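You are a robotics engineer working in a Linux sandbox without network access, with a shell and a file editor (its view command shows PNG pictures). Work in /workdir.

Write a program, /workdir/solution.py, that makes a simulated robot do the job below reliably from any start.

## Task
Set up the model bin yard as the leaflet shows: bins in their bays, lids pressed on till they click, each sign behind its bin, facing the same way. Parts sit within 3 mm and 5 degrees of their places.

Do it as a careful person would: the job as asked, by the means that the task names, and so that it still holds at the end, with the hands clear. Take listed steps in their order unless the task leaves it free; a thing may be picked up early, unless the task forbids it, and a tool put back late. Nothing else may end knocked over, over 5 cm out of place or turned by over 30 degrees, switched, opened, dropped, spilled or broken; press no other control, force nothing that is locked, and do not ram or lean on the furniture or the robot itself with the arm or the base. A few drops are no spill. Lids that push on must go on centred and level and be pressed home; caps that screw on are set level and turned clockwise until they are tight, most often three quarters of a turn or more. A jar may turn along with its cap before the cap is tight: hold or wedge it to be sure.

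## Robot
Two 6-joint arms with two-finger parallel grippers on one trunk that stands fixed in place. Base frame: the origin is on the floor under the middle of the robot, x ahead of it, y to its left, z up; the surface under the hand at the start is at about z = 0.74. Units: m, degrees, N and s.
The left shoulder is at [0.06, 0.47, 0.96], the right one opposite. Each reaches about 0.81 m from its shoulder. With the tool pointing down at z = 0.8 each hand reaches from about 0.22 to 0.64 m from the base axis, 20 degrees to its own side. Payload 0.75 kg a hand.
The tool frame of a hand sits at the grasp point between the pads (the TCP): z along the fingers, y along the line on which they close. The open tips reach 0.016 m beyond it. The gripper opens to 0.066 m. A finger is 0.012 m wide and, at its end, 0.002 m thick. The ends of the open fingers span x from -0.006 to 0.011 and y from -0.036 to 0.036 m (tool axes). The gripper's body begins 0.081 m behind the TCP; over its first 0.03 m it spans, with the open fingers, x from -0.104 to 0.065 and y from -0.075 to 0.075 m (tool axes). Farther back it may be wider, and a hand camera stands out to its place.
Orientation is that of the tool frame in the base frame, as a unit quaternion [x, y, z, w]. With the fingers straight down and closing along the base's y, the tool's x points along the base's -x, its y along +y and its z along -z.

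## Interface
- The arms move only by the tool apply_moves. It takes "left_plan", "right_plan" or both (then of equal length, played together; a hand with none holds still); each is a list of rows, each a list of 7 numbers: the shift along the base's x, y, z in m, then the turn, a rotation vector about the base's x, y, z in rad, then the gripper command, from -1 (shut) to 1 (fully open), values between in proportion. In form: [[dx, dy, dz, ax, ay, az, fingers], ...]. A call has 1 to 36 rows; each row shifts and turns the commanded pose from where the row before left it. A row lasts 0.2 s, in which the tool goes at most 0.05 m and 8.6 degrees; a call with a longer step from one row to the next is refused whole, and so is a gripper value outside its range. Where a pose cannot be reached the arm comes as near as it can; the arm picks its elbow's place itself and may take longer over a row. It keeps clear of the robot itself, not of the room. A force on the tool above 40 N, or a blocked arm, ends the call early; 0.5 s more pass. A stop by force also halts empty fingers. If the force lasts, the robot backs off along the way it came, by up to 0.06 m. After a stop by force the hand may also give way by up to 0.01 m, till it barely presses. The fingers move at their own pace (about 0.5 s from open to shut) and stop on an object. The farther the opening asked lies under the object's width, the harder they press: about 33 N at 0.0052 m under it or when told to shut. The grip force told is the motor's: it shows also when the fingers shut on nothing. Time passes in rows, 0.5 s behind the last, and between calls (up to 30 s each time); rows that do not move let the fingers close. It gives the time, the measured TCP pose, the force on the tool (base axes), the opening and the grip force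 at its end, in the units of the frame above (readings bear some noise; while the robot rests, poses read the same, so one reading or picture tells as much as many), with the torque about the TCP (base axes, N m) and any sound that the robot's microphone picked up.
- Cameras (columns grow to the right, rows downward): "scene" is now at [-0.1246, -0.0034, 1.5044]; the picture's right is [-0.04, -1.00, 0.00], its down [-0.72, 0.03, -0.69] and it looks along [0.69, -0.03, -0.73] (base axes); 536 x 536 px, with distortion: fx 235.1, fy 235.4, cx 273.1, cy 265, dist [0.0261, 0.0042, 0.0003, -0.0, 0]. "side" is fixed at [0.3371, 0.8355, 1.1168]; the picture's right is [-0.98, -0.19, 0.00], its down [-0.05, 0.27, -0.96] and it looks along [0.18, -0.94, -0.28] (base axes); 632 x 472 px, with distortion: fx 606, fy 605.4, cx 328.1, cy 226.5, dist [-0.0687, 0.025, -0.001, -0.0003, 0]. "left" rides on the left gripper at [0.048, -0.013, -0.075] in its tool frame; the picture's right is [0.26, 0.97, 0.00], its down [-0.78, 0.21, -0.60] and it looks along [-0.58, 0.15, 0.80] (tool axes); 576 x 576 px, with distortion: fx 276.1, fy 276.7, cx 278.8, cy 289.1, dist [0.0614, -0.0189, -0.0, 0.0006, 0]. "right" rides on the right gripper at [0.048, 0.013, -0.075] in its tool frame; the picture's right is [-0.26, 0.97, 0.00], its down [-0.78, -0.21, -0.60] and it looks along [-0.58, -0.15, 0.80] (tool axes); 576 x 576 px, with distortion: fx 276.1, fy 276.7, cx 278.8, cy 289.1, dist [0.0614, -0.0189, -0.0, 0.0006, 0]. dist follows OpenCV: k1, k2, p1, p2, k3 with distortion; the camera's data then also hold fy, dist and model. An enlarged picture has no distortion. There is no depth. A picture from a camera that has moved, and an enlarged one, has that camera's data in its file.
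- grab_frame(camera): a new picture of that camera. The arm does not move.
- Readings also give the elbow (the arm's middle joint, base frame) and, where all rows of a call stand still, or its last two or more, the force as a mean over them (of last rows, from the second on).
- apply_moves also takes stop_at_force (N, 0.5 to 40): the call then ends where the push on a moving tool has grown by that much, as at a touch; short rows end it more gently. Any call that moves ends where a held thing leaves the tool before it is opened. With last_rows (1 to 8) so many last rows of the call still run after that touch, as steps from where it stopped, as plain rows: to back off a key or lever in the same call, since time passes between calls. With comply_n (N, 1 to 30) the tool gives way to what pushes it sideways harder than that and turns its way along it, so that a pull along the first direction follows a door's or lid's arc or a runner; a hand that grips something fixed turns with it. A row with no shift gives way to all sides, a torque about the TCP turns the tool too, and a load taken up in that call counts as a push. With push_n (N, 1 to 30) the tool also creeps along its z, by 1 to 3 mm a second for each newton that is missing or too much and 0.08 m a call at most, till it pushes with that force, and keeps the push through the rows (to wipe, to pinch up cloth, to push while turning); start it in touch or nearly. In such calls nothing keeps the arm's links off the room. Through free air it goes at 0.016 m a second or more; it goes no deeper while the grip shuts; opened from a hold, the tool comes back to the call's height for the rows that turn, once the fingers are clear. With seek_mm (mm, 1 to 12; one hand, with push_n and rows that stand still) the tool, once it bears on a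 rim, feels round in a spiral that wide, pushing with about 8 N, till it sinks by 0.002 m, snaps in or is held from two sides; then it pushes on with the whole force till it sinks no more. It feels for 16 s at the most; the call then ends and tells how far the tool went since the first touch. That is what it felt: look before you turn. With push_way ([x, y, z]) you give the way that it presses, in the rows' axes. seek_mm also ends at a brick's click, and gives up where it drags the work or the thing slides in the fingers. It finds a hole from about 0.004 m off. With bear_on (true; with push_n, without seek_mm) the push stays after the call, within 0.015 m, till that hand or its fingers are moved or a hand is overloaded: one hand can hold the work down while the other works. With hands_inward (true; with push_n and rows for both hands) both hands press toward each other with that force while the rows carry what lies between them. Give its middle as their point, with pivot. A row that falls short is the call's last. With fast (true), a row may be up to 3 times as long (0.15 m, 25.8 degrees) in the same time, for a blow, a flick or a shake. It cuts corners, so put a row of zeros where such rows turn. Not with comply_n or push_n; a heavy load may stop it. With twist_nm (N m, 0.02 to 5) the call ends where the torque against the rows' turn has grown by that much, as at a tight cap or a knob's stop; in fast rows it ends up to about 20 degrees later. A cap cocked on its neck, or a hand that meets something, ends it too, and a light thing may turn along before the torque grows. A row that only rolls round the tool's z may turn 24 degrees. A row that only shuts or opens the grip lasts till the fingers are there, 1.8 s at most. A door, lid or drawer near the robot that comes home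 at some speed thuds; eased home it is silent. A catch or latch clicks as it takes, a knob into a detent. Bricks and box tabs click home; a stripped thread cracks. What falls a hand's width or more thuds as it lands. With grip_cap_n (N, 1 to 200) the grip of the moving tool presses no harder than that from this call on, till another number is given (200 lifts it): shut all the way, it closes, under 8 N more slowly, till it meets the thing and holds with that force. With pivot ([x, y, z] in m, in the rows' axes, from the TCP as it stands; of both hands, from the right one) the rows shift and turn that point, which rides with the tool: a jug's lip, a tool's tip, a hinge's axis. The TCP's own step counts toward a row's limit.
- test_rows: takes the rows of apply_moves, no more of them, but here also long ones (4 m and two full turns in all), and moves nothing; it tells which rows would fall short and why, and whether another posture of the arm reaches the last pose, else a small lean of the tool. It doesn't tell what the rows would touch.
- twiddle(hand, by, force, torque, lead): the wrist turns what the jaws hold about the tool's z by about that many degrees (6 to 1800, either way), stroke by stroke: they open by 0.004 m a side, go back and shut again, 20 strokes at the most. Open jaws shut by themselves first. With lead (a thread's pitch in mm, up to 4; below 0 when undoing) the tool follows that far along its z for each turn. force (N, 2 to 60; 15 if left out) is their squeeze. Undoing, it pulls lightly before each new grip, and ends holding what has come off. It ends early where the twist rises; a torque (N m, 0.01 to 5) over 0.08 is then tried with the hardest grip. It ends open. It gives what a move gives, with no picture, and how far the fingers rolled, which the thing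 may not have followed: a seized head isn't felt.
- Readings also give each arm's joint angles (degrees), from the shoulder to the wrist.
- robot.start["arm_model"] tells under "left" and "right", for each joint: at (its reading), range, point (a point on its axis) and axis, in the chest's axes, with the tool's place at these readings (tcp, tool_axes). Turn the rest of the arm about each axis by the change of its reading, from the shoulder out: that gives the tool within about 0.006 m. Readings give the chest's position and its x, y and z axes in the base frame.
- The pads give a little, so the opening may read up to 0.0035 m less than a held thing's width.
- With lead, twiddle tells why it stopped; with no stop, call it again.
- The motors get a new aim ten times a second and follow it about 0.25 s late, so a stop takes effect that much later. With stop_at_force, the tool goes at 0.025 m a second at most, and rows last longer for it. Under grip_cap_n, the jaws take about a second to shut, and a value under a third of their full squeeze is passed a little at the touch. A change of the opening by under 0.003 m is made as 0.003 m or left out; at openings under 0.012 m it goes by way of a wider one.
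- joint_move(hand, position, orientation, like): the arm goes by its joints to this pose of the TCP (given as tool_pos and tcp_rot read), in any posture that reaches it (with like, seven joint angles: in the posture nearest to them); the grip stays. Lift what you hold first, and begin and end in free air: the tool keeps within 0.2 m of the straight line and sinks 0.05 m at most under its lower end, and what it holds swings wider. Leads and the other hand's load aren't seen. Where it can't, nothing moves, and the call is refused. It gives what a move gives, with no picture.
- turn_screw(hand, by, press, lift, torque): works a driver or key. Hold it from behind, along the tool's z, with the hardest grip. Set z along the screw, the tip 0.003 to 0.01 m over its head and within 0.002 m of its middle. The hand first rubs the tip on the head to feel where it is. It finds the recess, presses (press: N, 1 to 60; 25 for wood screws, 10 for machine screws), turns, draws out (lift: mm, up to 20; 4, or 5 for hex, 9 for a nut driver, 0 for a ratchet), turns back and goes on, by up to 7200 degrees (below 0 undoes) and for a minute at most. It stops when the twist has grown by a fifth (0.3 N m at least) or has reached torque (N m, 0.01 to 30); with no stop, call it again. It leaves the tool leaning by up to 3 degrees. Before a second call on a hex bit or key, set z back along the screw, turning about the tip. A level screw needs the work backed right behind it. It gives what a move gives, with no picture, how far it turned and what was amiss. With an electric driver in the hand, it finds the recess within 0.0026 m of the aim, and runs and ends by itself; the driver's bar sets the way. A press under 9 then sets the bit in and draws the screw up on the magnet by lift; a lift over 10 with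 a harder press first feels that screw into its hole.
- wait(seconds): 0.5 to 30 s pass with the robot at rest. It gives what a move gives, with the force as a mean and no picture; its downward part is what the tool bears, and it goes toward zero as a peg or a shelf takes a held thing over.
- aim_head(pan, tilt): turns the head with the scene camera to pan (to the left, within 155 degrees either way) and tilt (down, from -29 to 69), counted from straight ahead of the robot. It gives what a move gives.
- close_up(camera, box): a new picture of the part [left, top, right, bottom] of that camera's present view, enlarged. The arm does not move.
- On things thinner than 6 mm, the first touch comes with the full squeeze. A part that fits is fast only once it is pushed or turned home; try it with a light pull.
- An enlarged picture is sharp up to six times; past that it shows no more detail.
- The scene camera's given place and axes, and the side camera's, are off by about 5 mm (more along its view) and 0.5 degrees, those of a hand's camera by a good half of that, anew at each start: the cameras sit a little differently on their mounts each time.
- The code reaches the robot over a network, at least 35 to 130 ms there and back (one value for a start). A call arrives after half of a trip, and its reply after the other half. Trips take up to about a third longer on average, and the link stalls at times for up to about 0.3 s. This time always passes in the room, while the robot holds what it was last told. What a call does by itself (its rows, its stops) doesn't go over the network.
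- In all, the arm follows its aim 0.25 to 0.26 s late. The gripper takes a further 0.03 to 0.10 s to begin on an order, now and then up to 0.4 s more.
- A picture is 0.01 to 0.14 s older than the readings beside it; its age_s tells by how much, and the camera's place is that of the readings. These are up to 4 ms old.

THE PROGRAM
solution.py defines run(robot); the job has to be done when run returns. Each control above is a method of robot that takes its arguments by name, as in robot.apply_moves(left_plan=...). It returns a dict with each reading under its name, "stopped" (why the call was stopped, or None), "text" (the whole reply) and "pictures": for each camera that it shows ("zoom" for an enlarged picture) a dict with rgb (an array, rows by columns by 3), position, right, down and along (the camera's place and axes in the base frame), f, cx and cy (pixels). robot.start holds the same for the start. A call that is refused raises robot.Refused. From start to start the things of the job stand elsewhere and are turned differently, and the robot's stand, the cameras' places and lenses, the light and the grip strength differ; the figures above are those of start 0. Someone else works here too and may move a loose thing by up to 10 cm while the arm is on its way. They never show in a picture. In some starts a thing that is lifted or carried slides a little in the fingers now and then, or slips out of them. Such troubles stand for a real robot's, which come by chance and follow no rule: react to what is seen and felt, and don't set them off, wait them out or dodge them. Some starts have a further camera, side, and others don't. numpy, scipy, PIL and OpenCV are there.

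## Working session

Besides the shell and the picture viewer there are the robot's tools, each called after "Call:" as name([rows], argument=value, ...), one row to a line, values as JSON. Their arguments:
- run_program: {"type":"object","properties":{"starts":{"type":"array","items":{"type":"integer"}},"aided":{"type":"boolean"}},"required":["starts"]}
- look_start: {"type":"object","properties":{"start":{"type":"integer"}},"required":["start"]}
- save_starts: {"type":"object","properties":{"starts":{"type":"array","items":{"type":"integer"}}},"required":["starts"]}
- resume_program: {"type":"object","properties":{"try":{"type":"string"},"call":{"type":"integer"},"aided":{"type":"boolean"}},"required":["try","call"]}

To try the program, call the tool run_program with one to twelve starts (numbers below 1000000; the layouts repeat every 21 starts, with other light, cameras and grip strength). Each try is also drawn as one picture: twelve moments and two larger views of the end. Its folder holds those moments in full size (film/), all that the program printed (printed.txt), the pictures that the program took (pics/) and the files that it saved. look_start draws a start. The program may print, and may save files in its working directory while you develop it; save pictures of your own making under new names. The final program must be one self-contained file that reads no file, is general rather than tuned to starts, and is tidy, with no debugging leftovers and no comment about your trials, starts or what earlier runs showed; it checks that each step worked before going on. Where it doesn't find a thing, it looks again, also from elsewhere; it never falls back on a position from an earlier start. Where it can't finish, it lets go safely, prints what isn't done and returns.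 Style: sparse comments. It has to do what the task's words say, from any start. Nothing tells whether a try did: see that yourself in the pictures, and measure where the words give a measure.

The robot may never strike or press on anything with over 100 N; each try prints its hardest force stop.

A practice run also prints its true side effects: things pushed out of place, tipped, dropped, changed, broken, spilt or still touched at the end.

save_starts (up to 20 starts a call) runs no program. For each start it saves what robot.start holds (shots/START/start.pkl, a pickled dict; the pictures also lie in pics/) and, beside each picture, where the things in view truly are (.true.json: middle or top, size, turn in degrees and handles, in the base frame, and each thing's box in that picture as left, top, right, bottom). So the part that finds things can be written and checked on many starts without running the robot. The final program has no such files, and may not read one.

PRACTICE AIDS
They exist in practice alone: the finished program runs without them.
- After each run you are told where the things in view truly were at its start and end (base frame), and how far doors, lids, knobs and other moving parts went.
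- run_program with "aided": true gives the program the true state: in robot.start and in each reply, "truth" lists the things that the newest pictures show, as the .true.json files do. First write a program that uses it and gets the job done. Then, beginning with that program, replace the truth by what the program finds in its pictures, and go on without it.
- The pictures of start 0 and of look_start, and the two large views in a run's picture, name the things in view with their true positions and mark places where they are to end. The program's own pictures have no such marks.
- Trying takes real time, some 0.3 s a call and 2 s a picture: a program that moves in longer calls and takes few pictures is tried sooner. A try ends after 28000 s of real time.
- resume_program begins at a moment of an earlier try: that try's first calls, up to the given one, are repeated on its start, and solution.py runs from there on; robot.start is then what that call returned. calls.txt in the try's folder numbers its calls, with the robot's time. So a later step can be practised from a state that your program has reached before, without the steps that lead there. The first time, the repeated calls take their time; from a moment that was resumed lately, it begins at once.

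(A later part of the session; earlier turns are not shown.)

Call:
run_program(starts=[208,209,210,211,212,213,214,215])

```text
start 208: the program ran to its end; ended at 703 s after 496 calls; force stops 0; side effects: none; picture: runs/026_start208/film.png
truly, at the start (base frame, m): bin yard base middle [0.574, -0.052, 0.76], turned -90.0 degrees; blue model bin middle [0.648, 0.321, 0.786], turned -87.0 degrees; apple core sign middle [0.69, -0.302, 0.815], turned -90.0 degrees; yellow model bin middle [0.534, 0.326, 0.786], turned -175.0 degrees; cracked cup sign middle [0.63, -0.402, 0.815], turned -90.0 degrees; red model bin middle [0.634, 0.215, 0.786], turned 0.0 degrees; light bulb sign middle [0.63, -0.302, 0.815], turned -90.0 degrees; green model bin middle [0.529, 0.22, 0.786], turned -105.0 degrees; bottle sign middle [0.69, -0.402, 0.815], turned -90.0 degrees; blue bin lid middle [0.486, -0.402, 0.76], turned -90.0 degrees; yellow bin lid middle [0.573, -0.402, 0.76], turned -90.0 degrees; red bin lid middle [0.486, -0.302, 0.76], turned -90.0 degrees; green bin lid middle [0.573, -0.302, 0.76], turned -90.0 degrees; model bin board middle [0.584, 0.271, 0.744], turned -95.0 degrees
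truly, at the end (base frame, m): bin yard base middle [0.331, -0.142, 0.76], turned -90.0 degrees; blue model bin middle [0.318, -0.018, 0.787], turned -90.0 degrees; apple core sign middle [0.389, -0.019, 0.825], turned -90.0 degrees; yellow model bin middle [0.317, -0.101, 0.787], turned -90.0 degrees; cracked cup sign middle [0.389, -0.101, 0.825], turned -90.0 degrees; red model bin middle [0.317, -0.183, 0.787], turned -90.0 degrees; light bulb sign middle [0.389, -0.183, 0.825], turned -90.0 degrees; green model bin middle [0.317, -0.265, 0.787], turned -89.0 degrees; bottle sign middle [0.389, -0.265, 0.825], turned -90.0 degrees; blue bin lid middle [0.314, -0.018, 0.833], turned -90.0 degrees; yellow bin lid middle [0.313, -0.101, 0.833], turned -90.0 degrees; red bin lid middle [0.313, -0.183, 0.833], turned -90.0 degrees; green bin lid middle [0.313, -0.265, 0.833], turned -89.0 degrees; green two-by-four brick middle [0.451, 0.7, 0.752], turned 91.0 degrees; blue two-by-two brick middle [0.511, 0.683, 0.752], turned -92.0 degrees; lid and sign board middle [0.584, -0.352, 0.755], turned -90.0 degrees
The bin yard is set up.

start 209: the program ran to its end; ended at 669 s after 480 calls; force stops 0; side effects: none; picture: runs/026_start209/film.png
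truly, at the start (base frame, m): bin yard base middle [0.593, -0.043, 0.76], turned -95.0 degrees; blue model bin middle [0.627, 0.305, 0.786], turned 110.0 degrees; apple core sign middle [0.69, -0.302, 0.815], turned -90.0 degrees; yellow model bin middle [0.511, 0.318, 0.786], turned -165.0 degrees; cracked cup sign middle [0.63, -0.402, 0.815], turned -90.0 degrees; red model bin middle [0.629, 0.226, 0.786], turned 10.0 degrees; light bulb sign middle [0.63, -0.302, 0.815], turned -90.0 degrees; green model bin middle [0.524, 0.212, 0.786], turned -95.0 degrees; bottle sign middle [0.69, -0.402, 0.815], turned -90.0 degrees; blue bin lid middle [0.486, -0.402, 0.76], turned -90.0 degrees; yellow bin lid middle [0.573, -0.402, 0.76], turned -90.0 degrees; red bin lid middle [0.472, -0.316, 0.76], turned 2.0 degrees; green bin lid middle [0.573, -0.302, 0.76], turned -90.0 degrees; lid and sign board middle [0.585, -0.352, 0.755], turned -90.0 degrees
truly, at the end (base frame, m): bin yard base middle [0.329, -0.134, 0.76], turned -92.0 degrees; blue model bin middle [0.318, -0.011, 0.787], turned -92.0 degrees; apple core sign middle [0.391, -0.013, 0.825], turned -92.0 degrees; yellow model bin middle [0.315, -0.093, 0.787], turned -92.0 degrees; cracked cup sign middle [0.388, -0.095, 0.825], turned -92.0 degrees; red model bin middle [0.313, -0.174, 0.787], turned -92.0 degrees; light bulb sign middle [0.386, -0.177, 0.825], turned -92.0 degrees; green model bin middle [0.311, -0.257, 0.787], turned -92.0 degrees; bottle sign middle [0.383, -0.259, 0.825], turned -91.0 degrees; blue bin lid middle [0.314, -0.011, 0.833], turned -92.0 degrees; yellow bin lid middle [0.311, -0.093, 0.833], turned -92.0 degrees; red bin lid middle [0.309, -0.174, 0.833], turned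 88.0 degrees; green bin lid middle [0.307, -0.257, 0.833], turned -92.0 degrees; green two-by-four brick middle [0.451, 0.7, 0.752], turned 91.0 degrees; blue two-by-two brick middle [0.511, 0.683, 0.752], turned -92.0 degrees; lid and sign board middle [0.584, -0.352, 0.755], turned -90.0 degrees
the base slipped out
The bin yard is set up.

start 210: the program ran to its end; ended at 653 s after 482 calls; force stops 0; side effects: none; picture: runs/026_start210/film.png
truly, at the start (base frame, m): bin yard base middle [0.506, -0.038, 0.76], turned 4.0 degrees; blue model bin middle [0.633, 0.317, 0.786], turned -90.0 degrees; apple core sign middle [0.682, -0.295, 0.815], turned -93.0 degrees; yellow model bin middle [0.52, 0.329, 0.786], turned -178.0 degrees; cracked cup sign middle [0.616, -0.391, 0.815], turned -93.0 degrees; red model bin middle [0.633, 0.233, 0.786], turned -163.0 degrees; light bulb sign middle [0.622, -0.292, 0.815], turned -93.0 degrees; green model bin middle [0.49, 0.226, 0.786], turned -162.0 degrees; bottle sign middle [0.676, -0.395, 0.815], turned -93.0 degrees; blue bin lid middle [0.457, -0.38, 0.76], turned -97.0 degrees; yellow bin lid middle [0.541, -0.371, 0.76], turned 2.0 degrees; red bin lid middle [0.479, -0.283, 0.76], turned -93.0 degrees; green bin lid middle [0.565, -0.288, 0.76], turned -93.0 degrees; model bin board middle [0.566, 0.27, 0.744], turned -98.0 degrees
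truly, at the end (base frame, m): bin yard base middle [0.333, -0.143, 0.76], turned -91.0 degrees; blue model bin middle [0.32, -0.02, 0.787], turned -91.0 degrees; apple core sign middle [0.392, -0.019, 0.825], turned -91.0 degrees; yellow model bin middle [0.32, -0.102, 0.787], turned -91.0 degrees; cracked cup sign middle [0.392, -0.103, 0.825], turned -91.0 degrees; red model bin middle [0.318, -0.183, 0.787], turned -91.0 degrees; light bulb sign middle [0.39, -0.185, 0.825], turned -91.0 degrees; green model bin middle [0.317, -0.265, 0.787], turned -90.0 degrees; bottle sign middle [0.389, -0.267, 0.825], turned -91.0 degrees; blue bin lid middle [0.316, -0.02, 0.833], turned -92.0 degrees; yellow bin lid middle [0.316, -0.102, 0.833], turned -91.0 degrees; red bin lid middle [0.314, -0.183, 0.833], turned -91.0 degrees; green bin lid middle [0.313, -0.265, 0.833], turned -91.0 degrees; green two-by-four brick middle [0.451, 0.7, 0.752], turned 91.0 degrees; blue two-by-two brick middle [0.511, 0.683, 0.752], turned -92.0 degrees; lid and sign board middle [0.573, -0.339, 0.755], turned -93.0 degrees
The bin yard is set up.

start 211: the program ran to its end; ended at 606 s after 435 calls; force stops 0; side effects: none; picture: runs/026_start211/film.png
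truly, at the start (base frame, m): bin yard base middle [0.558, -0.085, 0.76], turned -87.0 degrees; blue model bin middle [0.634, 0.297, 0.786], turned 83.0 degrees; apple core sign middle [0.69, -0.352, 0.815], turned -90.0 degrees; yellow model bin middle [0.542, 0.297, 0.786], turned -176.0 degrees; cracked cup sign middle [0.63, -0.452, 0.815], turned -90.0 degrees; red model bin middle [0.64, 0.184, 0.786], turned -1.0 degrees; light bulb sign middle [0.63, -0.352, 0.815], turned -90.0 degrees; green model bin middle [0.525, 0.204, 0.786], turned 110.0 degrees; bottle sign middle [0.69, -0.452, 0.815], turned -90.0 degrees; blue bin lid middle [0.469, -0.452, 0.76], turned -120.0 degrees; yellow bin lid middle [0.573, -0.452, 0.76], turned -90.0 degrees; red bin lid middle [0.486, -0.352, 0.76], turned -90.0 degrees; green bin lid middle [0.56, -0.371, 0.76], turned -17.0 degrees; model bin board middle [0.591, 0.241, 0.744], turned -96.0 degrees
truly, at the end (base frame, m): bin yard base middle [0.339, -0.142, 0.76], turned -91.0 degrees; blue model bin middle [0.326, -0.019, 0.787], turned -91.0 degrees; apple core sign middle [0.398, -0.02, 0.825], turned -91.0 degrees; yellow model bin middle [0.325, -0.101, 0.787], turned -91.0 degrees; cracked cup sign middle [0.397, -0.102, 0.825], turned -91.0 degrees; red model bin middle [0.324, -0.182, 0.787], turned -91.0 degrees; light bulb sign middle [0.396, -0.184, 0.825], turned -91.0 degrees; green model bin middle [0.323, -0.265, 0.787], turned -91.0 degrees; bottle sign middle [0.395, -0.266, 0.825], turned -91.0 degrees; blue bin lid middle [0.322, -0.019, 0.833], turned -91.0 degrees; yellow bin lid middle [0.321, -0.101, 0.833], turned -90.0 degrees; red bin lid middle [0.32, -0.182, 0.833], turned -90.0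 degrees; green bin lid middle [0.319, -0.264, 0.833], turned -92.0 degrees; green two-by-four brick middle [0.451, 0.65, 0.752], turned 91.0 degrees; blue two-by-two brick middle [0.511, 0.633, 0.752], turned -92.0 degrees; lid and sign board middle [0.584, -0.402, 0.755], turned -90.0 degrees
the base slipped out
The bin yard is set up.

start 212: the program ran to its end; ended at 596 s after 426 calls; force stops 0; side effects: none; picture: runs/026_start212/film.png
truly, at the start (base frame, m): bin yard base middle [0.499, 0.06, 0.76], turned -32.0 degrees; blue model bin middle [0.613, 0.43, 0.786], turned -69.0 degrees; apple core sign middle [0.688, -0.193, 0.815], turned -90.0 degrees; yellow model bin middle [0.51, 0.419, 0.786], turned 124.0 degrees; cracked cup sign middle [0.628, -0.293, 0.815], turned -90.0 degrees; red model bin middle [0.633, 0.325, 0.786], turned 18.0 degrees; light bulb sign middle [0.628, -0.193, 0.815], turned -90.0 degrees; green model bin middle [0.531, 0.296, 0.786], turned -87.0 degrees; bottle sign middle [0.688, -0.293, 0.815], turned -90.0 degrees; blue bin lid middle [0.484, -0.292, 0.76], turned -90.0 degrees; yellow bin lid middle [0.571, -0.292, 0.76], turned -90.0 degrees; red bin lid middle [0.485, -0.192, 0.76], turned -90.0 degrees; green bin lid middle [0.572, -0.192, 0.76], turned -90.0 degrees; model bin board middle [0.568, 0.362, 0.744], turned -77.0 degrees
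truly, at the end (base frame, m): bin yard base middle [0.333, -0.141, 0.76], turned -91.0 degrees; blue model bin middle [0.322, -0.018, 0.787], turned -91.0 degrees; apple core sign middle [0.394, -0.019, 0.825], turned -91.0 degrees; yellow model bin middle [0.319, -0.1, 0.787], turned -91.0 degrees; cracked cup sign middle [0.392, -0.101, 0.825], turned -91.0 degrees; red model bin middle [0.319, -0.181, 0.787], turned -91.0 degrees; light bulb sign middle [0.391, -0.183, 0.825], turned -91.0 degrees; green model bin middle [0.317, -0.263, 0.787], turned -91.0 degrees; bottle sign middle [0.389, -0.265, 0.825], turned -91.0 degrees; blue bin lid middle [0.318, -0.018, 0.833], turned -91.0 degrees; yellow bin lid middle [0.315, -0.1, 0.833], turned -91.0 degrees; red bin lid middle [0.315, -0.181, 0.833], turned -91.0 degrees; green bin lid middle [0.313, -0.263, 0.833], turned -91.0 degrees; model bin board middle [0.568, 0.362, 0.744], turned -77.0 degrees
the blue bin is not where it was
The bin yard is set up.

start 213: the program ran to its end; ended at 635 s after 451 calls; force stops 0; side effects: none; picture: runs/026_start213/film.png
truly, at the start (base frame, m): bin yard base middle [0.602, -0.091, 0.76], turned -93.0 degrees; blue model bin middle [0.642, 0.304, 0.786], turned -81.0 degrees; apple core sign middle [0.69, -0.349, 0.815], turned -90.0 degrees; yellow model bin middle [0.529, 0.298, 0.786], turned -169.0 degrees; cracked cup sign middle [0.629, -0.449, 0.815], turned -90.0 degrees; red model bin middle [0.622, 0.186, 0.786], turned 112.0 degrees; light bulb sign middle [0.63, -0.349, 0.815], turned -90.0 degrees; green model bin middle [0.533, 0.192, 0.786], turned -99.0 degrees; bottle sign middle [0.689, -0.449, 0.815], turned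 -90.0 degrees; blue bin lid middle [0.471, -0.438, 0.76], turned -134.0 degrees; yellow bin lid middle [0.573, -0.449, 0.76], turned -90.0 degrees; red bin lid middle [0.486, -0.348, 0.76], turned -90.0 degrees; green bin lid middle [0.573, -0.349, 0.76], turned -90.0 degrees; model bin board middle [0.584, 0.248, 0.744], turned -89.0 degrees
truly, at the end (base frame, m): bin yard base middle [0.333, -0.138, 0.76], turned -91.0 degrees; blue model bin middle [0.322, -0.015, 0.787], turned -91.0 degrees; apple core sign middle [0.394, -0.017, 0.825], turned -91.0 degrees; yellow model bin middle [0.32, -0.098, 0.787], turned -92.0 degrees; cracked cup sign middle [0.392, -0.099, 0.825], turned -91.0 degrees; red model bin middle [0.319, -0.179, 0.787], turned -91.0 degrees; light bulb sign middle [0.39, -0.181, 0.825], turned -92.0 degrees; green model bin middle [0.317, -0.261, 0.787], turned -92.0 degrees; bottle sign middle [0.389, -0.262, 0.825], turned -91.0 degrees; blue bin lid middle [0.318, -0.015, 0.833], turned -92.0 degrees; yellow bin lid middle [0.316, -0.098, 0.833], turned -91.0 degrees; red bin lid middle [0.315, -0.179, 0.833], turned -91.0 degrees; green bin lid middle [0.313, -0.261, 0.833], turned -92.0 degrees; green two-by-four brick middle [0.451, 0.65, 0.752], turned 91.0 degrees; blue two-by-two brick middle [0.511, 0.633, 0.752], turned -92.0 degrees; lid and sign board middle [0.582, -0.4, 0.755], turned -90.0 degrees
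the base is not where it was
The bin yard is set up.

start 214: the program ran to its end; ended at 742 s after 526 calls; force stops 0; side effects: none; picture: runs/026_start214/film.png
truly, at the start (base frame, m): bin yard base middle [0.558, -0.04, 0.76], turned 57.0 degrees; blue model bin middle [0.638, 0.36, 0.786], turned -75.0 degrees; apple core sign middle [0.69, -0.302, 0.815], turned -90.0 degrees; yellow model bin middle [0.526, 0.342, 0.786], turned -163.0 degrees; cracked cup sign middle [0.63, -0.402, 0.815], turned -90.0 degrees; red model bin middle [0.647, 0.254, 0.786], turned 12.0 degrees; light bulb sign middle [0.63, -0.302, 0.815], turned -90.0 degrees; green model bin middle [0.542, 0.236, 0.786], turned -93.0 degrees; bottle sign middle [0.69, -0.402, 0.815], turned -90.0 degrees; blue bin lid middle [0.486, -0.402, 0.76], turned -90.0 degrees; yellow bin lid middle [0.573, -0.402, 0.76], turned -90.0 degrees; red bin lid middle [0.486, -0.302, 0.76], turned -90.0 degrees; green bin lid middle [0.573, -0.302, 0.76], turned -90.0 degrees; model bin board middle [0.586, 0.298, 0.744], turned -83.0 degrees
truly, at the end (base frame, m): bin yard base middle [0.334, -0.139, 0.76], turned -91.0 degrees; blue model bin middle [0.321, -0.016, 0.787], turned -91.0 degrees; apple core sign middle [0.394, -0.017, 0.825], turned -92.0 degrees; yellow model bin middle [0.32, -0.098, 0.787], turned -91.0 degrees; cracked cup sign middle [0.393, -0.099, 0.825], turned -91.0 degrees; red model bin middle [0.319, -0.179, 0.787], turned -91.0 degrees; light bulb sign middle [0.392, -0.181, 0.825], turned -91.0 degrees; green model bin middle [0.318, -0.261, 0.787], turned -91.0 degrees; bottle sign middle [0.39, -0.263, 0.825], turned -91.0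 degrees; blue bin lid middle [0.317, -0.016, 0.833], turned -91.0 degrees; yellow bin lid middle [0.316, -0.098, 0.833], turned -90.0 degrees; red bin lid middle [0.315, -0.179, 0.833], turned -90.0 degrees; green bin lid middle [0.314, -0.261, 0.833], turned -91.0 degrees; green two-by-four brick middle [0.451, 0.7, 0.752], turned 91.0 degrees; blue two-by-two brick middle [0.511, 0.683, 0.752], turned -92.0 degrees; lid and sign board middle [0.584, -0.352, 0.755], turned -90.0 degrees
The bin yard is set up.

start 215: the program ran to its end; ended at 587 s after 429 calls; force stops 0; side effects: none; picture: runs/026_start215/film.png
truly, at the start (base frame, m): bin yard base middle [0.499, -0.047, 0.76], turned -49.0 degrees; blue model bin middle [0.642, 0.351, 0.786], turned -123.0 degrees; apple core sign middle [0.69, -0.302, 0.815], turned -90.0 degrees; yellow model bin middle [0.556, 0.325, 0.786], turned 173.0 degrees; cracked cup sign middle [0.63, -0.402, 0.815], turned -90.0 degrees; red model bin middle [0.636, 0.234, 0.786], turned 6.0 degrees; light bulb sign middle [0.63, -0.302, 0.815], turned -90.0 degrees; green model bin middle [0.532, 0.209, 0.786], turned 157.0 degrees; bottle sign middle [0.69, -0.402, 0.815], turned -90.0 degrees; blue bin lid middle [0.487, -0.402, 0.76], turned -90.0 degrees; yellow bin lid middle [0.582, -0.387, 0.76], turned -7.0 degrees; red bin lid middle [0.487, -0.302, 0.76], turned -90.0 degrees; green bin lid middle [0.574, -0.302, 0.76], turned -90.0 degrees; model bin board middle [0.581, 0.284, 0.744], turned -89.0 degrees
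truly, at the end (base frame, m): bin yard base middle [0.335, -0.147, 0.76], turned -91.0 degrees; blue model bin middle [0.323, -0.023, 0.787], turned -91.0 degrees; apple core sign middle [0.395, -0.025, 0.825], turned -91.0 degrees; yellow model bin middle [0.322, -0.106, 0.787], turned -91.0 degrees; cracked cup sign middle [0.394, -0.107, 0.825], turned -91.0 degrees; red model bin middle [0.321, -0.187, 0.787], turned -91.0 degrees; light bulb sign middle [0.392, -0.189, 0.825], turned -91.0 degrees; green model bin middle [0.32, -0.269, 0.787], turned -91.0 degrees; bottle sign middle [0.391, -0.271, 0.825], turned -91.0 degrees; blue bin lid middle [0.319, -0.023, 0.833], turned -91.0 degrees; yellow bin lid middle [0.318, -0.106, 0.833], turned -91.0 degrees; red bin lid middle [0.317, -0.187, 0.833], turned -90.0 degrees; green bin lid middle [0.316, -0.269, 0.833], turned -91.0 degrees; green two-by-four brick middle [0.451, 0.7, 0.752], turned 91.0 degrees; blue two-by-two brick middle [0.511, 0.683, 0.752], turned -92.0 degrees; lid and sign board middle [0.583, -0.352, 0.755], turned -90.0 degrees
The bin yard is set up.
```

Call:
run_program(starts=[216,217,218,219,220,221,222,223])

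```text
start 216: the program ran to its end; ended at 701 s after 504 calls; force stops 0; side effects: none; picture: runs/027_start216/film.png
truly, at the start (base frame, m): bin yard base middle [0.522, -0.011, 0.76], turned -160.0 degrees; blue model bin middle [0.64, 0.319, 0.786], turned -74.0 degrees; apple core sign middle [0.677, -0.293, 0.815], turned -93.0 degrees; yellow model bin middle [0.539, 0.34, 0.786], turned -171.0 degrees; cracked cup sign middle [0.612, -0.39, 0.815], turned -93.0 degrees; red model bin middle [0.635, 0.24, 0.786], turned 92.0 degrees; light bulb sign middle [0.617, -0.291, 0.815], turned -93.0 degrees; green model bin middle [0.541, 0.233, 0.786], turned -101.0 degrees; bottle sign middle [0.672, -0.393, 0.815], turned -93.0 degrees; blue bin lid middle [0.469, -0.384, 0.76], turned -93.0 degrees; yellow bin lid middle [0.556, -0.388, 0.76], turned -93.0 degrees; red bin lid middle [0.46, -0.292, 0.76], turned -120.0 degrees; green bin lid middle [0.55, -0.298, 0.76], turned -105.0 degrees; lid and sign board middle [0.57, -0.338, 0.755], turned -93.0 degrees; model bin board middle [0.593, 0.288, 0.744], turned -91.0 degrees
truly, at the end (base frame, m): bin yard base middle [0.332, -0.139, 0.76], turned -90.0 degrees; blue model bin middle [0.317, -0.016, 0.787], turned -90.0 degrees; apple core sign middle [0.39, -0.015, 0.825], turned -89.0 degrees; yellow model bin middle [0.317, -0.098, 0.787], turned -90.0 degrees; cracked cup sign middle [0.39, -0.097, 0.825], turned -90.0 degrees; red model bin middle [0.318, -0.18, 0.787], turned -90.0 degrees; light bulb sign middle [0.391, -0.18, 0.825], turned -90.0 degrees; green model bin middle [0.318, -0.261, 0.787], turned -90.0 degrees; bottle sign middle [0.391, -0.261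, 0.825], turned -90.0 degrees; blue bin lid middle [0.313, -0.016, 0.833], turned -90.0 degrees; yellow bin lid middle [0.313, -0.098, 0.833], turned -90.0 degrees; red bin lid middle [0.314, -0.18, 0.833], turned -88.0 degrees; green bin lid middle [0.314, -0.261, 0.833], turned -89.0 degrees; green two-by-four brick middle [0.451, 0.7, 0.752], turned 91.0 degrees; blue two-by-two brick middle [0.511, 0.683, 0.752], turned -92.0 degrees; lid and sign board middle [0.57, -0.338, 0.755], turned -93.0 degrees
the blue bin is not where it was
The bin yard is set up.

start 217: the program ran to its end; ended at 610 s after 437 calls; force stops 0; side effects: none; picture: runs/027_start217/film.png
truly, at the start (base frame, m): bin yard base middle [0.501, -0.001, 0.76], turned 161.0 degrees; blue model bin middle [0.644, 0.337, 0.786], turned -165.0 degrees; apple core sign middle [0.69, -0.302, 0.815], turned -90.0 degrees; yellow model bin middle [0.537, 0.339, 0.786], turned -177.0 degrees; cracked cup sign middle [0.63, -0.402, 0.815], turned -90.0 degrees; red model bin middle [0.619, 0.236, 0.786], turned 173.0 degrees; light bulb sign middle [0.63, -0.302, 0.815], turned -90.0 degrees; green model bin middle [0.527, 0.222, 0.786], turned 80.0 degrees; bottle sign middle [0.69, -0.402, 0.815], turned -90.0 degrees; blue bin lid middle [0.486, -0.402, 0.76], turned -90.0 degrees; yellow bin lid middle [0.573, -0.402, 0.76], turned -90.0 degrees; red bin lid middle [0.489, -0.284, 0.76], turned -166.0 degrees; green bin lid middle [0.573, -0.302, 0.76], turned -90.0 degrees; model bin board middle [0.585, 0.282, 0.744], turned -97.0 degrees; lid and sign board middle [0.585, -0.352, 0.755], turned -90.0 degrees
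truly, at the end (base frame, m): bin yard base middle [0.331, -0.141, 0.76], turned -90.0 degrees; blue model bin middle [0.317, -0.017, 0.787], turned -90.0 degrees; apple core sign middle [0.389, -0.018, 0.825], turned -90.0 degrees; yellow model bin middle [0.316, -0.1, 0.787], turned -89.0 degrees; cracked cup sign middle [0.389, -0.1, 0.825], turned -90.0 degrees; red model bin middle [0.318, -0.181, 0.787], turned -90.0 degrees; light bulb sign middle [0.39, -0.182, 0.825], turned -89.0 degrees; green model bin middle [0.317, -0.264, 0.787], turned -89.0 degrees; bottle sign middle [0.39, -0.264, 0.825], turned -90.0 degrees; blue bin lid middle [0.313, -0.017, 0.833], turned -89.0 degrees; yellow bin lid middle [0.312, -0.1, 0.833], turned -89.0 degrees; red bin lid middle [0.314, -0.181, 0.833], turned -90.0 degrees; green bin lid middle [0.313, -0.264, 0.833], turned -89.0 degrees; green two-by-four brick middle [0.451, 0.7, 0.752], turned 91.0 degrees; blue two-by-two brick middle [0.511, 0.683, 0.752], turned -92.0 degrees; lid and sign board middle [0.585, -0.352, 0.755], turned -90.0 degrees
The bin yard is set up.

start 218: the program ran to its end; ended at 762 s after 533 calls; force stops 1, the hardest at 40 N; side effects: none; picture: runs/027_start218/film.png
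truly, at the start (base frame, m): bin yard base middle [0.529, -0.143, 0.76], turned 20.0 degrees; blue model bin middle [0.648, 0.252, 0.786], turned 118.0 degrees; apple core sign middle [0.69, -0.352, 0.815], turned -90.0 degrees; yellow model bin middle [0.562, 0.257, 0.786], turned 156.0 degrees; cracked cup sign middle [0.63, -0.452, 0.815], turned -90.0 degrees; red model bin middle [0.656, 0.135, 0.786], turned 16.0 degrees; light bulb sign middle [0.63, -0.352, 0.815], turned -90.0 degrees; green model bin middle [0.538, 0.128, 0.786], turned -108.0 degrees; bottle sign middle [0.69, -0.452, 0.815], turned -90.0 degrees; blue bin lid middle [0.486, -0.452, 0.76], turned -90.0 degrees; yellow bin lid middle [0.573, -0.452, 0.76], turned -90.0 degrees; red bin lid middle [0.486, -0.352, 0.76], turned -90.0 degrees; green bin lid middle [0.565, -0.361, 0.76], turned -2.0 degrees; model bin board middle [0.596, 0.176, 0.744], turned -98.0 degrees; lid and sign board middle [0.585, -0.402, 0.755], turned -90.0 degrees
truly, at the end (base frame, m): bin yard base middle [0.335, -0.131, 0.76], turned -88.0 degrees; blue model bin middle [0.318, -0.009, 0.787], turned -88.0 degrees; apple core sign middle [0.389, -0.007, 0.825], turned -88.0 degrees; yellow model bin middle [0.319, -0.091, 0.787], turned -88.0 degrees; cracked cup sign middle [0.391, -0.089, 0.825], turned -88.0 degrees; red model bin middle [0.322, -0.173, 0.787], turned -89.0 degrees; light bulb sign middle [0.393, -0.171, 0.825], turned -89.0 degrees; green model bin middle [0.324, -0.255, 0.787], turned -89.0 degrees; bottle sign middle [0.396, -0.253, 0.825], turned -88.0 degrees; blue bin lid middle [0.314, -0.009, 0.833], turned -89.0 degrees; yellow bin lid middle [0.315, -0.091, 0.833],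 turned -88.0 degrees; red bin lid middle [0.318, -0.173, 0.833], turned -89.0 degrees; green bin lid middle [0.32, -0.255, 0.833], turned -89.0 degrees; green two-by-four brick middle [0.451, 0.65, 0.752], turned 91.0 degrees; blue two-by-two brick middle [0.511, 0.633, 0.752], turned -92.0 degrees; lid and sign board middle [0.584, -0.402, 0.755], turned -90.0 degrees
the fingers missed the red bin
the fingers missed the red bin
the fingers missed the red bin
The bin yard is set up.

start 219: the program ran to its end; ended at 624 s after 431 calls; force stops 0; side effects: none; picture: runs/027_start219/film.png
truly, at the start (base frame, m): bin yard base middle [0.568, -0.036, 0.76], turned -88.0 degrees; blue model bin middle [0.645, 0.324, 0.786], turned -80.0 degrees; apple core sign middle [0.69, -0.302, 0.815], turned -90.0 degrees; yellow model bin middle [0.532, 0.316, 0.786], turned -168.0 degrees; cracked cup sign middle [0.63, -0.402, 0.815], turned -90.0 degrees; red model bin middle [0.644, 0.218, 0.786], turned 7.0 degrees; light bulb sign middle [0.63, -0.302, 0.815], turned -90.0 degrees; green model bin middle [0.545, 0.189, 0.786], turned -75.0 degrees; bottle sign middle [0.69, -0.402, 0.815], turned -90.0 degrees; blue bin lid middle [0.486, -0.402, 0.76], turned -90.0 degrees; yellow bin lid middle [0.573, -0.402, 0.76], turned -90.0 degrees; red bin lid middle [0.481, -0.287, 0.76], turned -40.0 degrees; green bin lid middle [0.573, -0.302, 0.76], turned -90.0 degrees; green two-by-four brick middle [0.451, 0.7, 0.752], turned 91.0 degrees; blue two-by-two brick middle [0.511, 0.683, 0.752], turned -92.0 degrees; black two-by-four building plate middle [0.583, 0.669, 0.745], turned -89.0 degrees
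truly, at the end (base frame, m): bin yard base middle [0.328, -0.143, 0.76], turned -91.0 degrees; blue model bin middle [0.315, -0.019, 0.787], turned -90.0 degrees; apple core sign middle [0.388, -0.021, 0.825], turned -91.0 degrees; yellow model bin middle [0.314, -0.101, 0.787], turned -91.0 degrees; cracked cup sign middle [0.386, -0.102, 0.825], turned -91.0 degrees; red model bin middle [0.313, -0.183, 0.787], turned -90.0 degrees; light bulb sign middle [0.385, -0.184, 0.825], turned -91.0 degrees; green model bin middle [0.313, -0.265, 0.787], turned -90.0 degrees; bottle sign middle [0.385, -0.266, 0.825], turned -91.0 degrees; blue bin lid middle [0.311, -0.019, 0.833], turned -91.0 degrees; yellow bin lid middle [0.31, -0.101, 0.833], turned -91.0 degrees; red bin lid middle [0.309, -0.183, 0.833], turned -90.0 degrees; green bin lid middle [0.309, -0.265, 0.833], turned -91.0 degrees; green two-by-four brick middle [0.451, 0.7, 0.752], turned 91.0 degrees; blue two-by-two brick middle [0.511, 0.683, 0.752], turned -92.0 degrees; lid and sign board middle [0.584, -0.352, 0.755], turned -90.0 degrees
The bin yard is set up.

start 220: the program ran to its end; ended at 645 s after 468 calls; force stops 0; side effects: none; picture: runs/027_start220/film.png
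truly, at the start (base frame, m): bin yard base middle [0.608, -0.088, 0.76], turned -101.0 degrees; blue model bin middle [0.619, 0.301, 0.786], turned 134.0 degrees; apple core sign middle [0.69, -0.352, 0.815], turned -90.0 degrees; yellow model bin middle [0.519, 0.303, 0.786], turned 1.0 degrees; cracked cup sign middle [0.63, -0.452, 0.815], turned -90.0 degrees; red model bin middle [0.629, 0.204, 0.786], turned 13.0 degrees; light bulb sign middle [0.63, -0.352, 0.815], turned -90.0 degrees; green model bin middle [0.525, 0.184, 0.786], turned -92.0 degrees; bottle sign middle [0.69, -0.452, 0.815], turned -90.0 degrees; blue bin lid middle [0.489, -0.431, 0.76], turned -69.0 degrees; yellow bin lid middle [0.573, -0.452, 0.76], turned -90.0 degrees; red bin lid middle [0.486, -0.352, 0.76], turned -90.0 degrees; green bin lid middle [0.573, -0.352, 0.76], turned -90.0 degrees; lid and sign board middle [0.585, -0.402, 0.755], turned -90.0 degrees; model bin board middle [0.568, 0.247, 0.744], turned -82.0 degrees
truly, at the end (base frame, m): bin yard base middle [0.331, -0.146, 0.76], turned -93.0 degrees; blue model bin middle [0.323, -0.021, 0.787], turned -93.0 degrees; apple core sign middle [0.394, -0.025, 0.825], turned -93.0 degrees; yellow model bin middle [0.318, -0.104, 0.787], turned -93.0 degrees; cracked cup sign middle [0.391, -0.108, 0.825], turned -93.0 degrees; red model bin middle [0.314, -0.186, 0.787], turned -93.0 degrees; light bulb sign middle [0.387, -0.189, 0.825], turned -93.0 degrees; green model bin middle [0.312, -0.268, 0.787], turned -93.0 degrees; bottle sign middle [0.383, -0.271, 0.825], turned -93.0 degrees; blue bin lid middle [0.319, -0.021, 0.833], turned -94.0 degrees; yellow bin lid middle [0.314, -0.104, 0.833],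 turned -92.0 degrees; red bin lid middle [0.31, -0.186, 0.833], turned -93.0 degrees; green bin lid middle [0.308, -0.268, 0.833], turned -93.0 degrees; green two-by-four brick middle [0.451, 0.65, 0.752], turned 91.0 degrees; blue two-by-two brick middle [0.511, 0.633, 0.752], turned -92.0 degrees; lid and sign board middle [0.584, -0.402, 0.755], turned -90.0 degrees
the green bin is not where it was
The bin yard is set up.

start 221: the program ran to its end; ended at 566 s after 411 calls; force stops 0; side effects: none; picture: runs/027_start221/film.png
truly, at the start (base frame, m): bin yard base middle [0.518, -0.029, 0.76], turned -21.0 degrees; blue model bin middle [0.628, 0.34, 0.786], turned -72.0 degrees; apple core sign middle [0.69, -0.302, 0.815], turned -90.0 degrees; yellow model bin middle [0.517, 0.317, 0.786], turned -160.0 degrees; cracked cup sign middle [0.63, -0.402, 0.815], turned -90.0 degrees; red model bin middle [0.642, 0.235, 0.786], turned 15.0 degrees; light bulb sign middle [0.63, -0.302, 0.815], turned -90.0 degrees; green model bin middle [0.539, 0.212, 0.786], turned -90.0 degrees; bottle sign middle [0.69, -0.402, 0.815], turned -90.0 degrees; blue bin lid middle [0.487, -0.402, 0.76], turned -90.0 degrees; yellow bin lid middle [0.574, -0.402, 0.76], turned -90.0 degrees; red bin lid middle [0.487, -0.302, 0.76], turned -90.0 degrees; green bin lid middle [0.571, -0.282, 0.76], turned 80.0 degrees; model bin board middle [0.579, 0.276, 0.744], turned -80.0 degrees; lid and sign board middle [0.585, -0.352, 0.755], turned -90.0 degrees
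truly, at the end (base frame, m): bin yard base middle [0.338, -0.142, 0.76], turned -91.0 degrees; blue model bin middle [0.326, -0.019, 0.787], turned -91.0 degrees; apple core sign middle [0.398, -0.02, 0.825], turned -91.0 degrees; yellow model bin middle [0.325, -0.101, 0.787], turned -92.0 degrees; cracked cup sign middle [0.396, -0.103, 0.825], turned -91.0 degrees; red model bin middle [0.323, -0.183, 0.787], turned -91.0 degrees; light bulb sign middle [0.395, -0.185, 0.825], turned -91.0 degrees; green model bin middle [0.321, -0.264, 0.787], turned -91.0 degrees; bottle sign middle [0.393, -0.266, 0.825], turned -91.0 degrees; blue bin lid middle [0.322, -0.018, 0.833], turned -91.0 degrees; yellow bin lid middle [0.321, -0.101, 0.833], turned -91.0 degrees; red bin lid middle [0.319, -0.183, 0.833], turned -91.0 degrees; green bin lid middle [0.317, -0.264, 0.833], turned 89.0 degrees; green two-by-four brick middle [0.451, 0.7, 0.752], turned 91.0 degrees; blue two-by-two brick middle [0.511, 0.683, 0.752], turned -92.0 degrees; lid and sign board middle [0.585, -0.352, 0.755], turned -90.0 degrees
The bin yard is set up.

start 222: the program ran to its end; ended at 624 s after 443 calls; force stops 0; side effects: none; picture: runs/027_start222/film.png
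truly, at the start (base frame, m): bin yard base middle [0.493, -0.067, 0.76], turned -163.0 degrees; blue model bin middle [0.665, 0.337, 0.786], turned -87.0 degrees; apple core sign middle [0.69, -0.302, 0.815], turned -90.0 degrees; yellow model bin middle [0.545, 0.369, 0.786], turned -179.0 degrees; cracked cup sign middle [0.63, -0.402, 0.815], turned -90.0 degrees; red model bin middle [0.635, 0.246, 0.786], turned -125.0 degrees; light bulb sign middle [0.63, -0.302, 0.815], turned -90.0 degrees; green model bin middle [0.546, 0.236, 0.786], turned -105.0 degrees; bottle sign middle [0.69, -0.402, 0.815], turned -90.0 degrees; blue bin lid middle [0.487, -0.402, 0.76], turned -90.0 degrees; yellow bin lid middle [0.574, -0.402, 0.76], turned -90.0 degrees; red bin lid middle [0.487, -0.302, 0.76], turned -90.0 degrees; green bin lid middle [0.574, -0.302, 0.76], turned -90.0 degrees; model bin board middle [0.601, 0.287, 0.744], turned -95.0 degrees
truly, at the end (base frame, m): bin yard base middle [0.334, -0.144, 0.76], turned -91.0 degrees; blue model bin middle [0.321, -0.021, 0.787], turned -90.0 degrees; apple core sign middle [0.393, -0.022, 0.825], turned -91.0 degrees; yellow model bin middle [0.319, -0.104, 0.787], turned -91.0 degrees; cracked cup sign middle [0.392, -0.104, 0.825], turned -91.0 degrees; red model bin middle [0.319, -0.186, 0.787], turned -90.0 degrees; light bulb sign middle [0.391, -0.186, 0.825], turned -91.0 degrees; green model bin middle [0.319, -0.267, 0.787], turned -90.0 degrees; bottle sign middle [0.391, -0.268, 0.825], turned -90.0 degrees; blue bin lid middle [0.317, -0.021, 0.833], turned -90.0 degrees; yellow bin lid middle [0.315, -0.104, 0.833], turned -90.0 degrees; red bin lid middle [0.315, -0.186, 0.833], turned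 -90.0 degrees; green bin lid middle [0.315, -0.267, 0.833], turned -89.0 degrees; green two-by-four brick middle [0.451, 0.7, 0.752], turned 91.0 degrees; blue two-by-two brick middle [0.511, 0.683, 0.752], turned -92.0 degrees; lid and sign board middle [0.585, -0.352, 0.755], turned -90.0 degrees
the green bin is not where it was
The bin yard is set up.

start 223: the program ran to its end; ended at 586 s after 417 calls; force stops 0; side effects: none; picture: runs/027_start223/film.png
truly, at the start (base frame, m): bin yard base middle [0.512, 0.038, 0.76], turned -5.0 degrees; blue model bin middle [0.623, 0.339, 0.786], turned -73.0 degrees; apple core sign middle [0.69, -0.302, 0.815], turned -90.0 degrees; yellow model bin middle [0.512, 0.318, 0.786], turned -161.0 degrees; cracked cup sign middle [0.63, -0.402, 0.815], turned -90.0 degrees; red model bin middle [0.645, 0.242, 0.786], turned 23.0 degrees; light bulb sign middle [0.63, -0.302, 0.815], turned -90.0 degrees; green model bin middle [0.522, 0.201, 0.786], turned 59.0 degrees; bottle sign middle [0.69, -0.402, 0.815], turned -90.0 degrees; blue bin lid middle [0.486, -0.402, 0.76], turned -90.0 degrees; yellow bin lid middle [0.573, -0.402, 0.76], turned -90.0 degrees; red bin lid middle [0.482, -0.291, 0.76], turned 56.0 degrees; green bin lid middle [0.573, -0.302, 0.76], turned -90.0 degrees; model bin board middle [0.573, 0.275, 0.744], turned -81.0 degrees; lid and sign board middle [0.585, -0.352, 0.755], turned -90.0 degrees
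truly, at the end (base frame, m): bin yard base middle [0.338, -0.141, 0.76], turned -92.0 degrees; blue model bin middle [0.328, -0.018, 0.787], turned -92.0 degrees; apple core sign middle [0.4, -0.02, 0.825], turned -92.0 degrees; yellow model bin middle [0.326, -0.1, 0.787], turned -92.0 degrees; cracked cup sign middle [0.398, -0.102, 0.825], turned -92.0 degrees; red model bin middle [0.322, -0.181, 0.787], turned -92.0 degrees; light bulb sign middle [0.395, -0.184, 0.825], turned -92.0 degrees; green model bin middle [0.32, -0.263, 0.787], turned -91.0 degrees; bottle sign middle [0.393, -0.266, 0.825], turned -92.0 degrees; blue bin lid middle [0.324, -0.018, 0.833], turned -92.0 degrees; yellow bin lid middle [0.322, -0.1, 0.833], turned -92.0 degrees; red bin lid middle [0.318, -0.181, 0.833], turned 89.0 degrees; green bin lid middle [0.316, -0.263, 0.833], turned -91.0 degrees; green two-by-four brick middle [0.451, 0.7, 0.752], turned 91.0 degrees; blue two-by-two brick middle [0.511, 0.683, 0.752], turned -92.0 degrees; lid and sign board middle [0.585, -0.352, 0.755], turned -90.0 degrees
the base is not where it was
The bin yard is set up.
```

```bash
cd /workdir; ls runs/027_start218 runs/027_start218/pics | head -12; grep -n -i -E 'stop|limit' runs/027_start218/calls.txt | cut -c1-200 | head; sed -n 180,190p runs/027_start218/calls.txt | cut -c1-200; awk '/\[175 /,/\[235 /' runs/023_start113/trace.txt | grep -v -- '-> *$' | grep -v check | cut -c1-170 | head -90
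```

```text
runs/027_start218:
calls.txt
film
film.png
pics
printed.txt
solution.py

runs/027_start218/pics:
000_left.json
000_left.png
000_right.json
180 267.4 s apply_moves
181 268.8 s apply_moves
182 269.5 s apply_moves
183 270.9 s apply_moves
184 274.7 s apply_moves
185 274.8 s grab_frame
186 274.8 s close_up
187 274.9 s close_up
188 275.0 s close_up
189 279.1 s apply_moves
190 279.1 s grab_frame
[175 259s]    blue bin 0.89 140 0.91 [-0.2 -0.3 -0.3  0.1 -0.3 -0.3]
[175 259s]   base left 0.96 337 [-0.3 -0.3  0.1 -0.  -0.  -0. ]
[175 259s]     ->  [-0.4 -0.1 -0.8 -1.  -1.9 -1.1]
[175 259s] PLACED blue bin True [0. 0. 0. 0. 0. 0.]
[175 259s] TAKE red bin True 1.5896863769194116 [ 0.226 -0.574 -0.787] 0.047
[178 267s]    red bin 0.68 124 0.81 [-1.7 -0.6  0.6  0.3  0.4 -0.6]
[178 267s]    red bin 0.54 100 0.78 [ 0.9 -2.8 -0.3 -1.  -1.  -1.9]
[178 267s]    red bin 0.64 100 0.78 [-1.1 -1.4  0.3  0.1 -0.1 -0.8]
[178 267s]    red bin 0.57 95 0.81 [ 0.2 -2.1 -0.  -1.1 -0.4 -1.2]
[180 270s]    red bin 0.67 135 0.85 [ 0.3 -0.1  0.1 -0.  -0.1  0. ]
[180 270s]    red bin 0.54 115 0.81 [ 2.5 -1.8 -0.5 -1.3 -1.1 -1. ]
[180 270s]    red bin 0.67 115 0.81 [ 1.  -0.9 -0.3 -0.3 -0.6 -0.3]
[180 270s]    red bin 0.59 110 0.85 [ 2.4 -1.9 -0.7 -1.6 -0.9 -0.5]
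[184 276s] grip red bin 0.0524 [-3.7  2.5 -6.1  0.3  0.7  0.2]
[186 278s] TROUBLE the fingers missed the red bin
[193 284s] find base 0.88
[195 288s]   base left 0.93 506 [ 17.6 -10.4   0.1   0.    0.   -1.2]
[195 288s]     ->  [-0.4 -0.1 -0.8 -1.  -1.9 -1.1]
[195 288s] mend 0.8816326530612245 648 [-11.487   1.649   2.483  -0.074   0.146   1.211]
[195 288s] refit 0.67 
[195 288s] refit 0.92 
[195 288s] refit 0.9 
[195 288s] refit 0.53 
[195 288s] refit 0.31 
[195 288s] refit 0.33 
[195 288s] refit 0.34 
[195 288s] refit 0.31 
[195 288s] survey green lid 0.93 
[195 288s] survey blue sign 0.69 
[195 288s] survey yellow sign 0.72 
[195 288s] survey red sign 0.86 
[195 288s] survey green sign 0.83 
[195 288s] survey blue sign 0.8 
[195 288s] TAKE red bin True 0.21680817423733867 [ 0.226 -0.574 -0.787] 0.047
[197 300s]    red bin 0.95 186 0.93 [ 3.2  0.5  0.2  0.1 -0.2 -0.1]
[199 302s]    red bin 0.89 201 0.96 [ 0.2 -0.1  0.  -0.1 -0.2 -0. ]
[199 302s]    red bin 0.59 139 0.86 [ 0.3  0.2  2.4 -1.4  0.3 -0.5]
[199 302s]    red bin 0.79 151 0.91 [ 0.2 -0.   0.1  0.2 -0.2  0. ]
[199 302s]    red bin 0.71 135 0.88 [ 0.6  0.3  2.  -1.4  0.4  0.2]
[201 305s] grip red bin 0.0508 [-0.7  1.5 -1.   0.  -0.3 -0.1]
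[203 307s]    red bin 0.65 184 0.92 [-0.3  0.5 -0.3  2.3 -4.6 -0.1]
[205 314s]   base left 0.97 278 [-0.1 -0.3  0.6 -0.   0.   0.1]
[205 314s]     ->  [-0.4 -0.1 -0.8 -1.  -1.9 -1.1]
[205 314s]    red bin 0.86 250 0.91 [-0.3  1.8 -0.4 -1.2  0.4 -0.1]
[208 316s]   base left 1.0 248 [-0.2 -0.1  0.  -0.1  0.  -0. ]
[208 316s]     ->  [-0.4 -0.1 -0.8 -1.  -1.9 -1.1]
[208 316s]    red bin 0.87 253 0.91 [-0.  -0.  -0.  -0.1  0.  -0. ]
[208 316s] above [-1.   1.3 12.1  0.2  0.2 -0.1]
[209 318s] hover [ 1.  -0.2 13.7  0.2  0.1 -0.1]
[210 319s] hover [ 2.3 -2.6 15.7 -0.4 -0.5 -0.1]
[211 321s] hover [-1.5 -0.4 13.1 -0.2  0.1  0.3]
[212 322s] hover [-1.3 -0.7 14.1 -0.1  0.1  0.2]
[213 324s] hover [-0.2  0.9 13.9  0.2 -0.1 -0.1]
[214 325s] hover [ 2.5 -2.1 14.  -0.5 -0.6  0.1]
[215 327s] enter [ 2.7 -2.9  6.1 -0.8 -0.6  0.3] [0.5 0.9 6.2]
[216 328s] down [ 3.8 -1.   4.8 -0.6 -0.4  0.4] [ 0.4  1.7 10.5]
[217 330s] down [ 3.4 -0.   3.5 -0.6 -0.2  0.3] [-0.5  4.5 15.7]
[218 330s]   base left 0.98 250 [ 0.1  0.6 -0.1 -0.   0.  -0. ]
[218 330s]     ->  [-0.4 -0.1 -0.8 -1.  -1.9 -1.1]
[218 330s]    red bin 0.8 241 0.93 [ 0.3 -1.   3.1 -7.3 -0.5  0.6]
[218 330s] seen [ 3.3 -7.8  6.7 -8.  -0.7  1. ]
[220 331s]   base left 1.0 256 [-0.2 -0.3 -0.  -0.1  0.   0. ]
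[220 331s]     ->  [-0.4 -0.1 -0.8 -1.  -1.9 -1.2]
[220 331s]    red bin 0.79 240 0.93 [ 0.1 -0.1  0.2 -0.5 -0.3  0. ]
[223 334s]   base left 1.0 243 [ 0.2 -0.1  0.2 -0.   0.  -0. ]
[223 334s]     ->  [-0.4 -0.1 -0.8 -1.  -1.9 -1.2]
[223 334s]    red bin 0.86 262 0.9 [-0.  -0.   0.  -0.1  0.1  0. ]
[223 334s] above [-2.6 -1.8 16.3 -0.1  0.1 -0.6]
[224 336s] hover [-1.  -1.2 15.2  0.1  0.  -0.2]
[225 337s] hover [ 0.3  0.3 13.  -0.  -0.1  0. ]
[226 339s] enter [ 0.9 -0.4  4.8 -0.3 -0.3 -0. ] [ 0.1 -0.8  2.4]
[227 340s] down [ 1.6  0.5 -0.2 -0.  -0.1  0.3] [0.4 0.2 4.9]
[228 340s]   base left 0.99 268 [-0.1  0.3  0.2 -0.   0.   0. ]
[228 340s]     ->  [-0.4 -0.1 -0.8 -1.  -1.9 -1.2]
[228 340s]    red bin 0.82 248 0.9 [ 0.  -0.   0.  -0.1 -0.1 -0. ]
[228 340s] seen [ 1.3 -0.1 -0.1 -0.3 -0.3  0.2]
[231 343s]    red bin 0.97 199 0.9 [-0.1 -0.6 -0.2 -0.1  0.1 -0.1]
[231 343s]   base left 0.97 311 [ 0.1 -0.3  0.  -0.   0.  -0. ]
[231 343s]     ->  [-0.4 -0.1 -0.8 -1.  -1.9 -1.2]
[231 343s] PLACED red bin True [0. 0. 0. 0. 0. 0.]
[231 343s] base off [  -3.111 -289.215    0.       0.       0.      -3.621]
[231 343s] slide right [140.     58.     25.667] [-0.643  0.    -0.766] 28 31
[234 353s]   base right 0.98 411 [ 2.1 -0.6  0.1  0.1 -0.1 -0.2]
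[234 353s]     ->  [-2.  -0.4 -0.1  3.5  0.9 -3.7]
[236 355s]   base right 0.98 408 [ 0.2  0.   0.3  0.  -0.  -0.1]
[236 355s]     ->  [-2.  -0.4 -0.1  3.5  0.9 -3.7]
[238 357s] grip base 0.0277 [-0.5  0.4 -0.7 -0.2  0.4  0.6]
[241 360s]   track 0.98 0  0.0279 [  5.6  12.7 -15.5] [ 3.6  1.3  1.3  1.4 -1.  -0.9]
[243 362s]   track 0.92 0  0.0277 [  8.4  10.1 -15.5] [ 0.  -0.3 -1.5 -0.2 -0.1 -0. ]
[245 364s]   track 0.85 0  0.0279 [  7.3   9.5 -15.6] [ 0.7 -0.2 -4.8 -0.6 -0.3 -0.2]
```

```bash
cd /workdir && for d in runs/02[234]_start*; do s=${d##*start}; grep -A14 'TAKE.* bin' $d/trace.txt | grep -E 'TAKE|grip' | awk -v s=$s '/TAKE/{t=$0; m=$7} /grip/{ if (t!="" && (m<15)) {print s, s%21, t, "|", $6,$7,$8,$9,$10,$11}; t=""}' | sed -E 's/\[[0-9]+ [0-9]+s\] TAKE//; s/([0-9]\.[0-9])[0-9]{6,}/\1/' ; done | sort -k2,2n | cut -c1-150; grep -h 'TAKE' runs/02[234]_start*/trace.txt | grep False | head
```

```text
106 1  red bin True 12.0 [ 0.195 -0.342 -0.919] 0.047 | 0.05 [-0.9 0.9 0. 0.1 0.4
113 8  blue bin True 14.3 [-0.066 -0.342 -0.937] 0.047 | 0.0466 [-1. 0.5 -0.4 -0.1 0.4
113 8  red bin True 0.2 [ 0.226 -0.574 -0.787] 0.047 | 0.0508 [-0.7 1.5 -1. 0. -0.3
113 8  red bin True 1.5 [ 0.226 -0.574 -0.787] 0.047 | 0.0524 [-3.7 2.5 -6.1 0.3 0.7
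114 9  red bin True 13.6 [ 0.201 -0.259 -0.945] 0.047 | 0.0496 [-2. 0.5 0.3 0.1 0.4
120 15  red bin True 14.5 [ 0.131 -0.342 -0.931] 0.047 | 0.0484 [-0.7 -0.9 0.5 0. -0.4
101 17  red bin True 14.1 [-0.205  0.174 -0.963] 0.047 | 0.0496 [-0. -0. 0. -0.1 -0.1
122 17  red bin True 14.1 [-0.205  0.174 -0.963] 0.047 | 0.0466 [ 0.2 1. 0.8 0.1
103 19  red bin True 13.8 [ 0.201 -0.259 -0.945] 0.047 | 0.0498 [-0.9 0.9 -0.6 -0. -0.1
```

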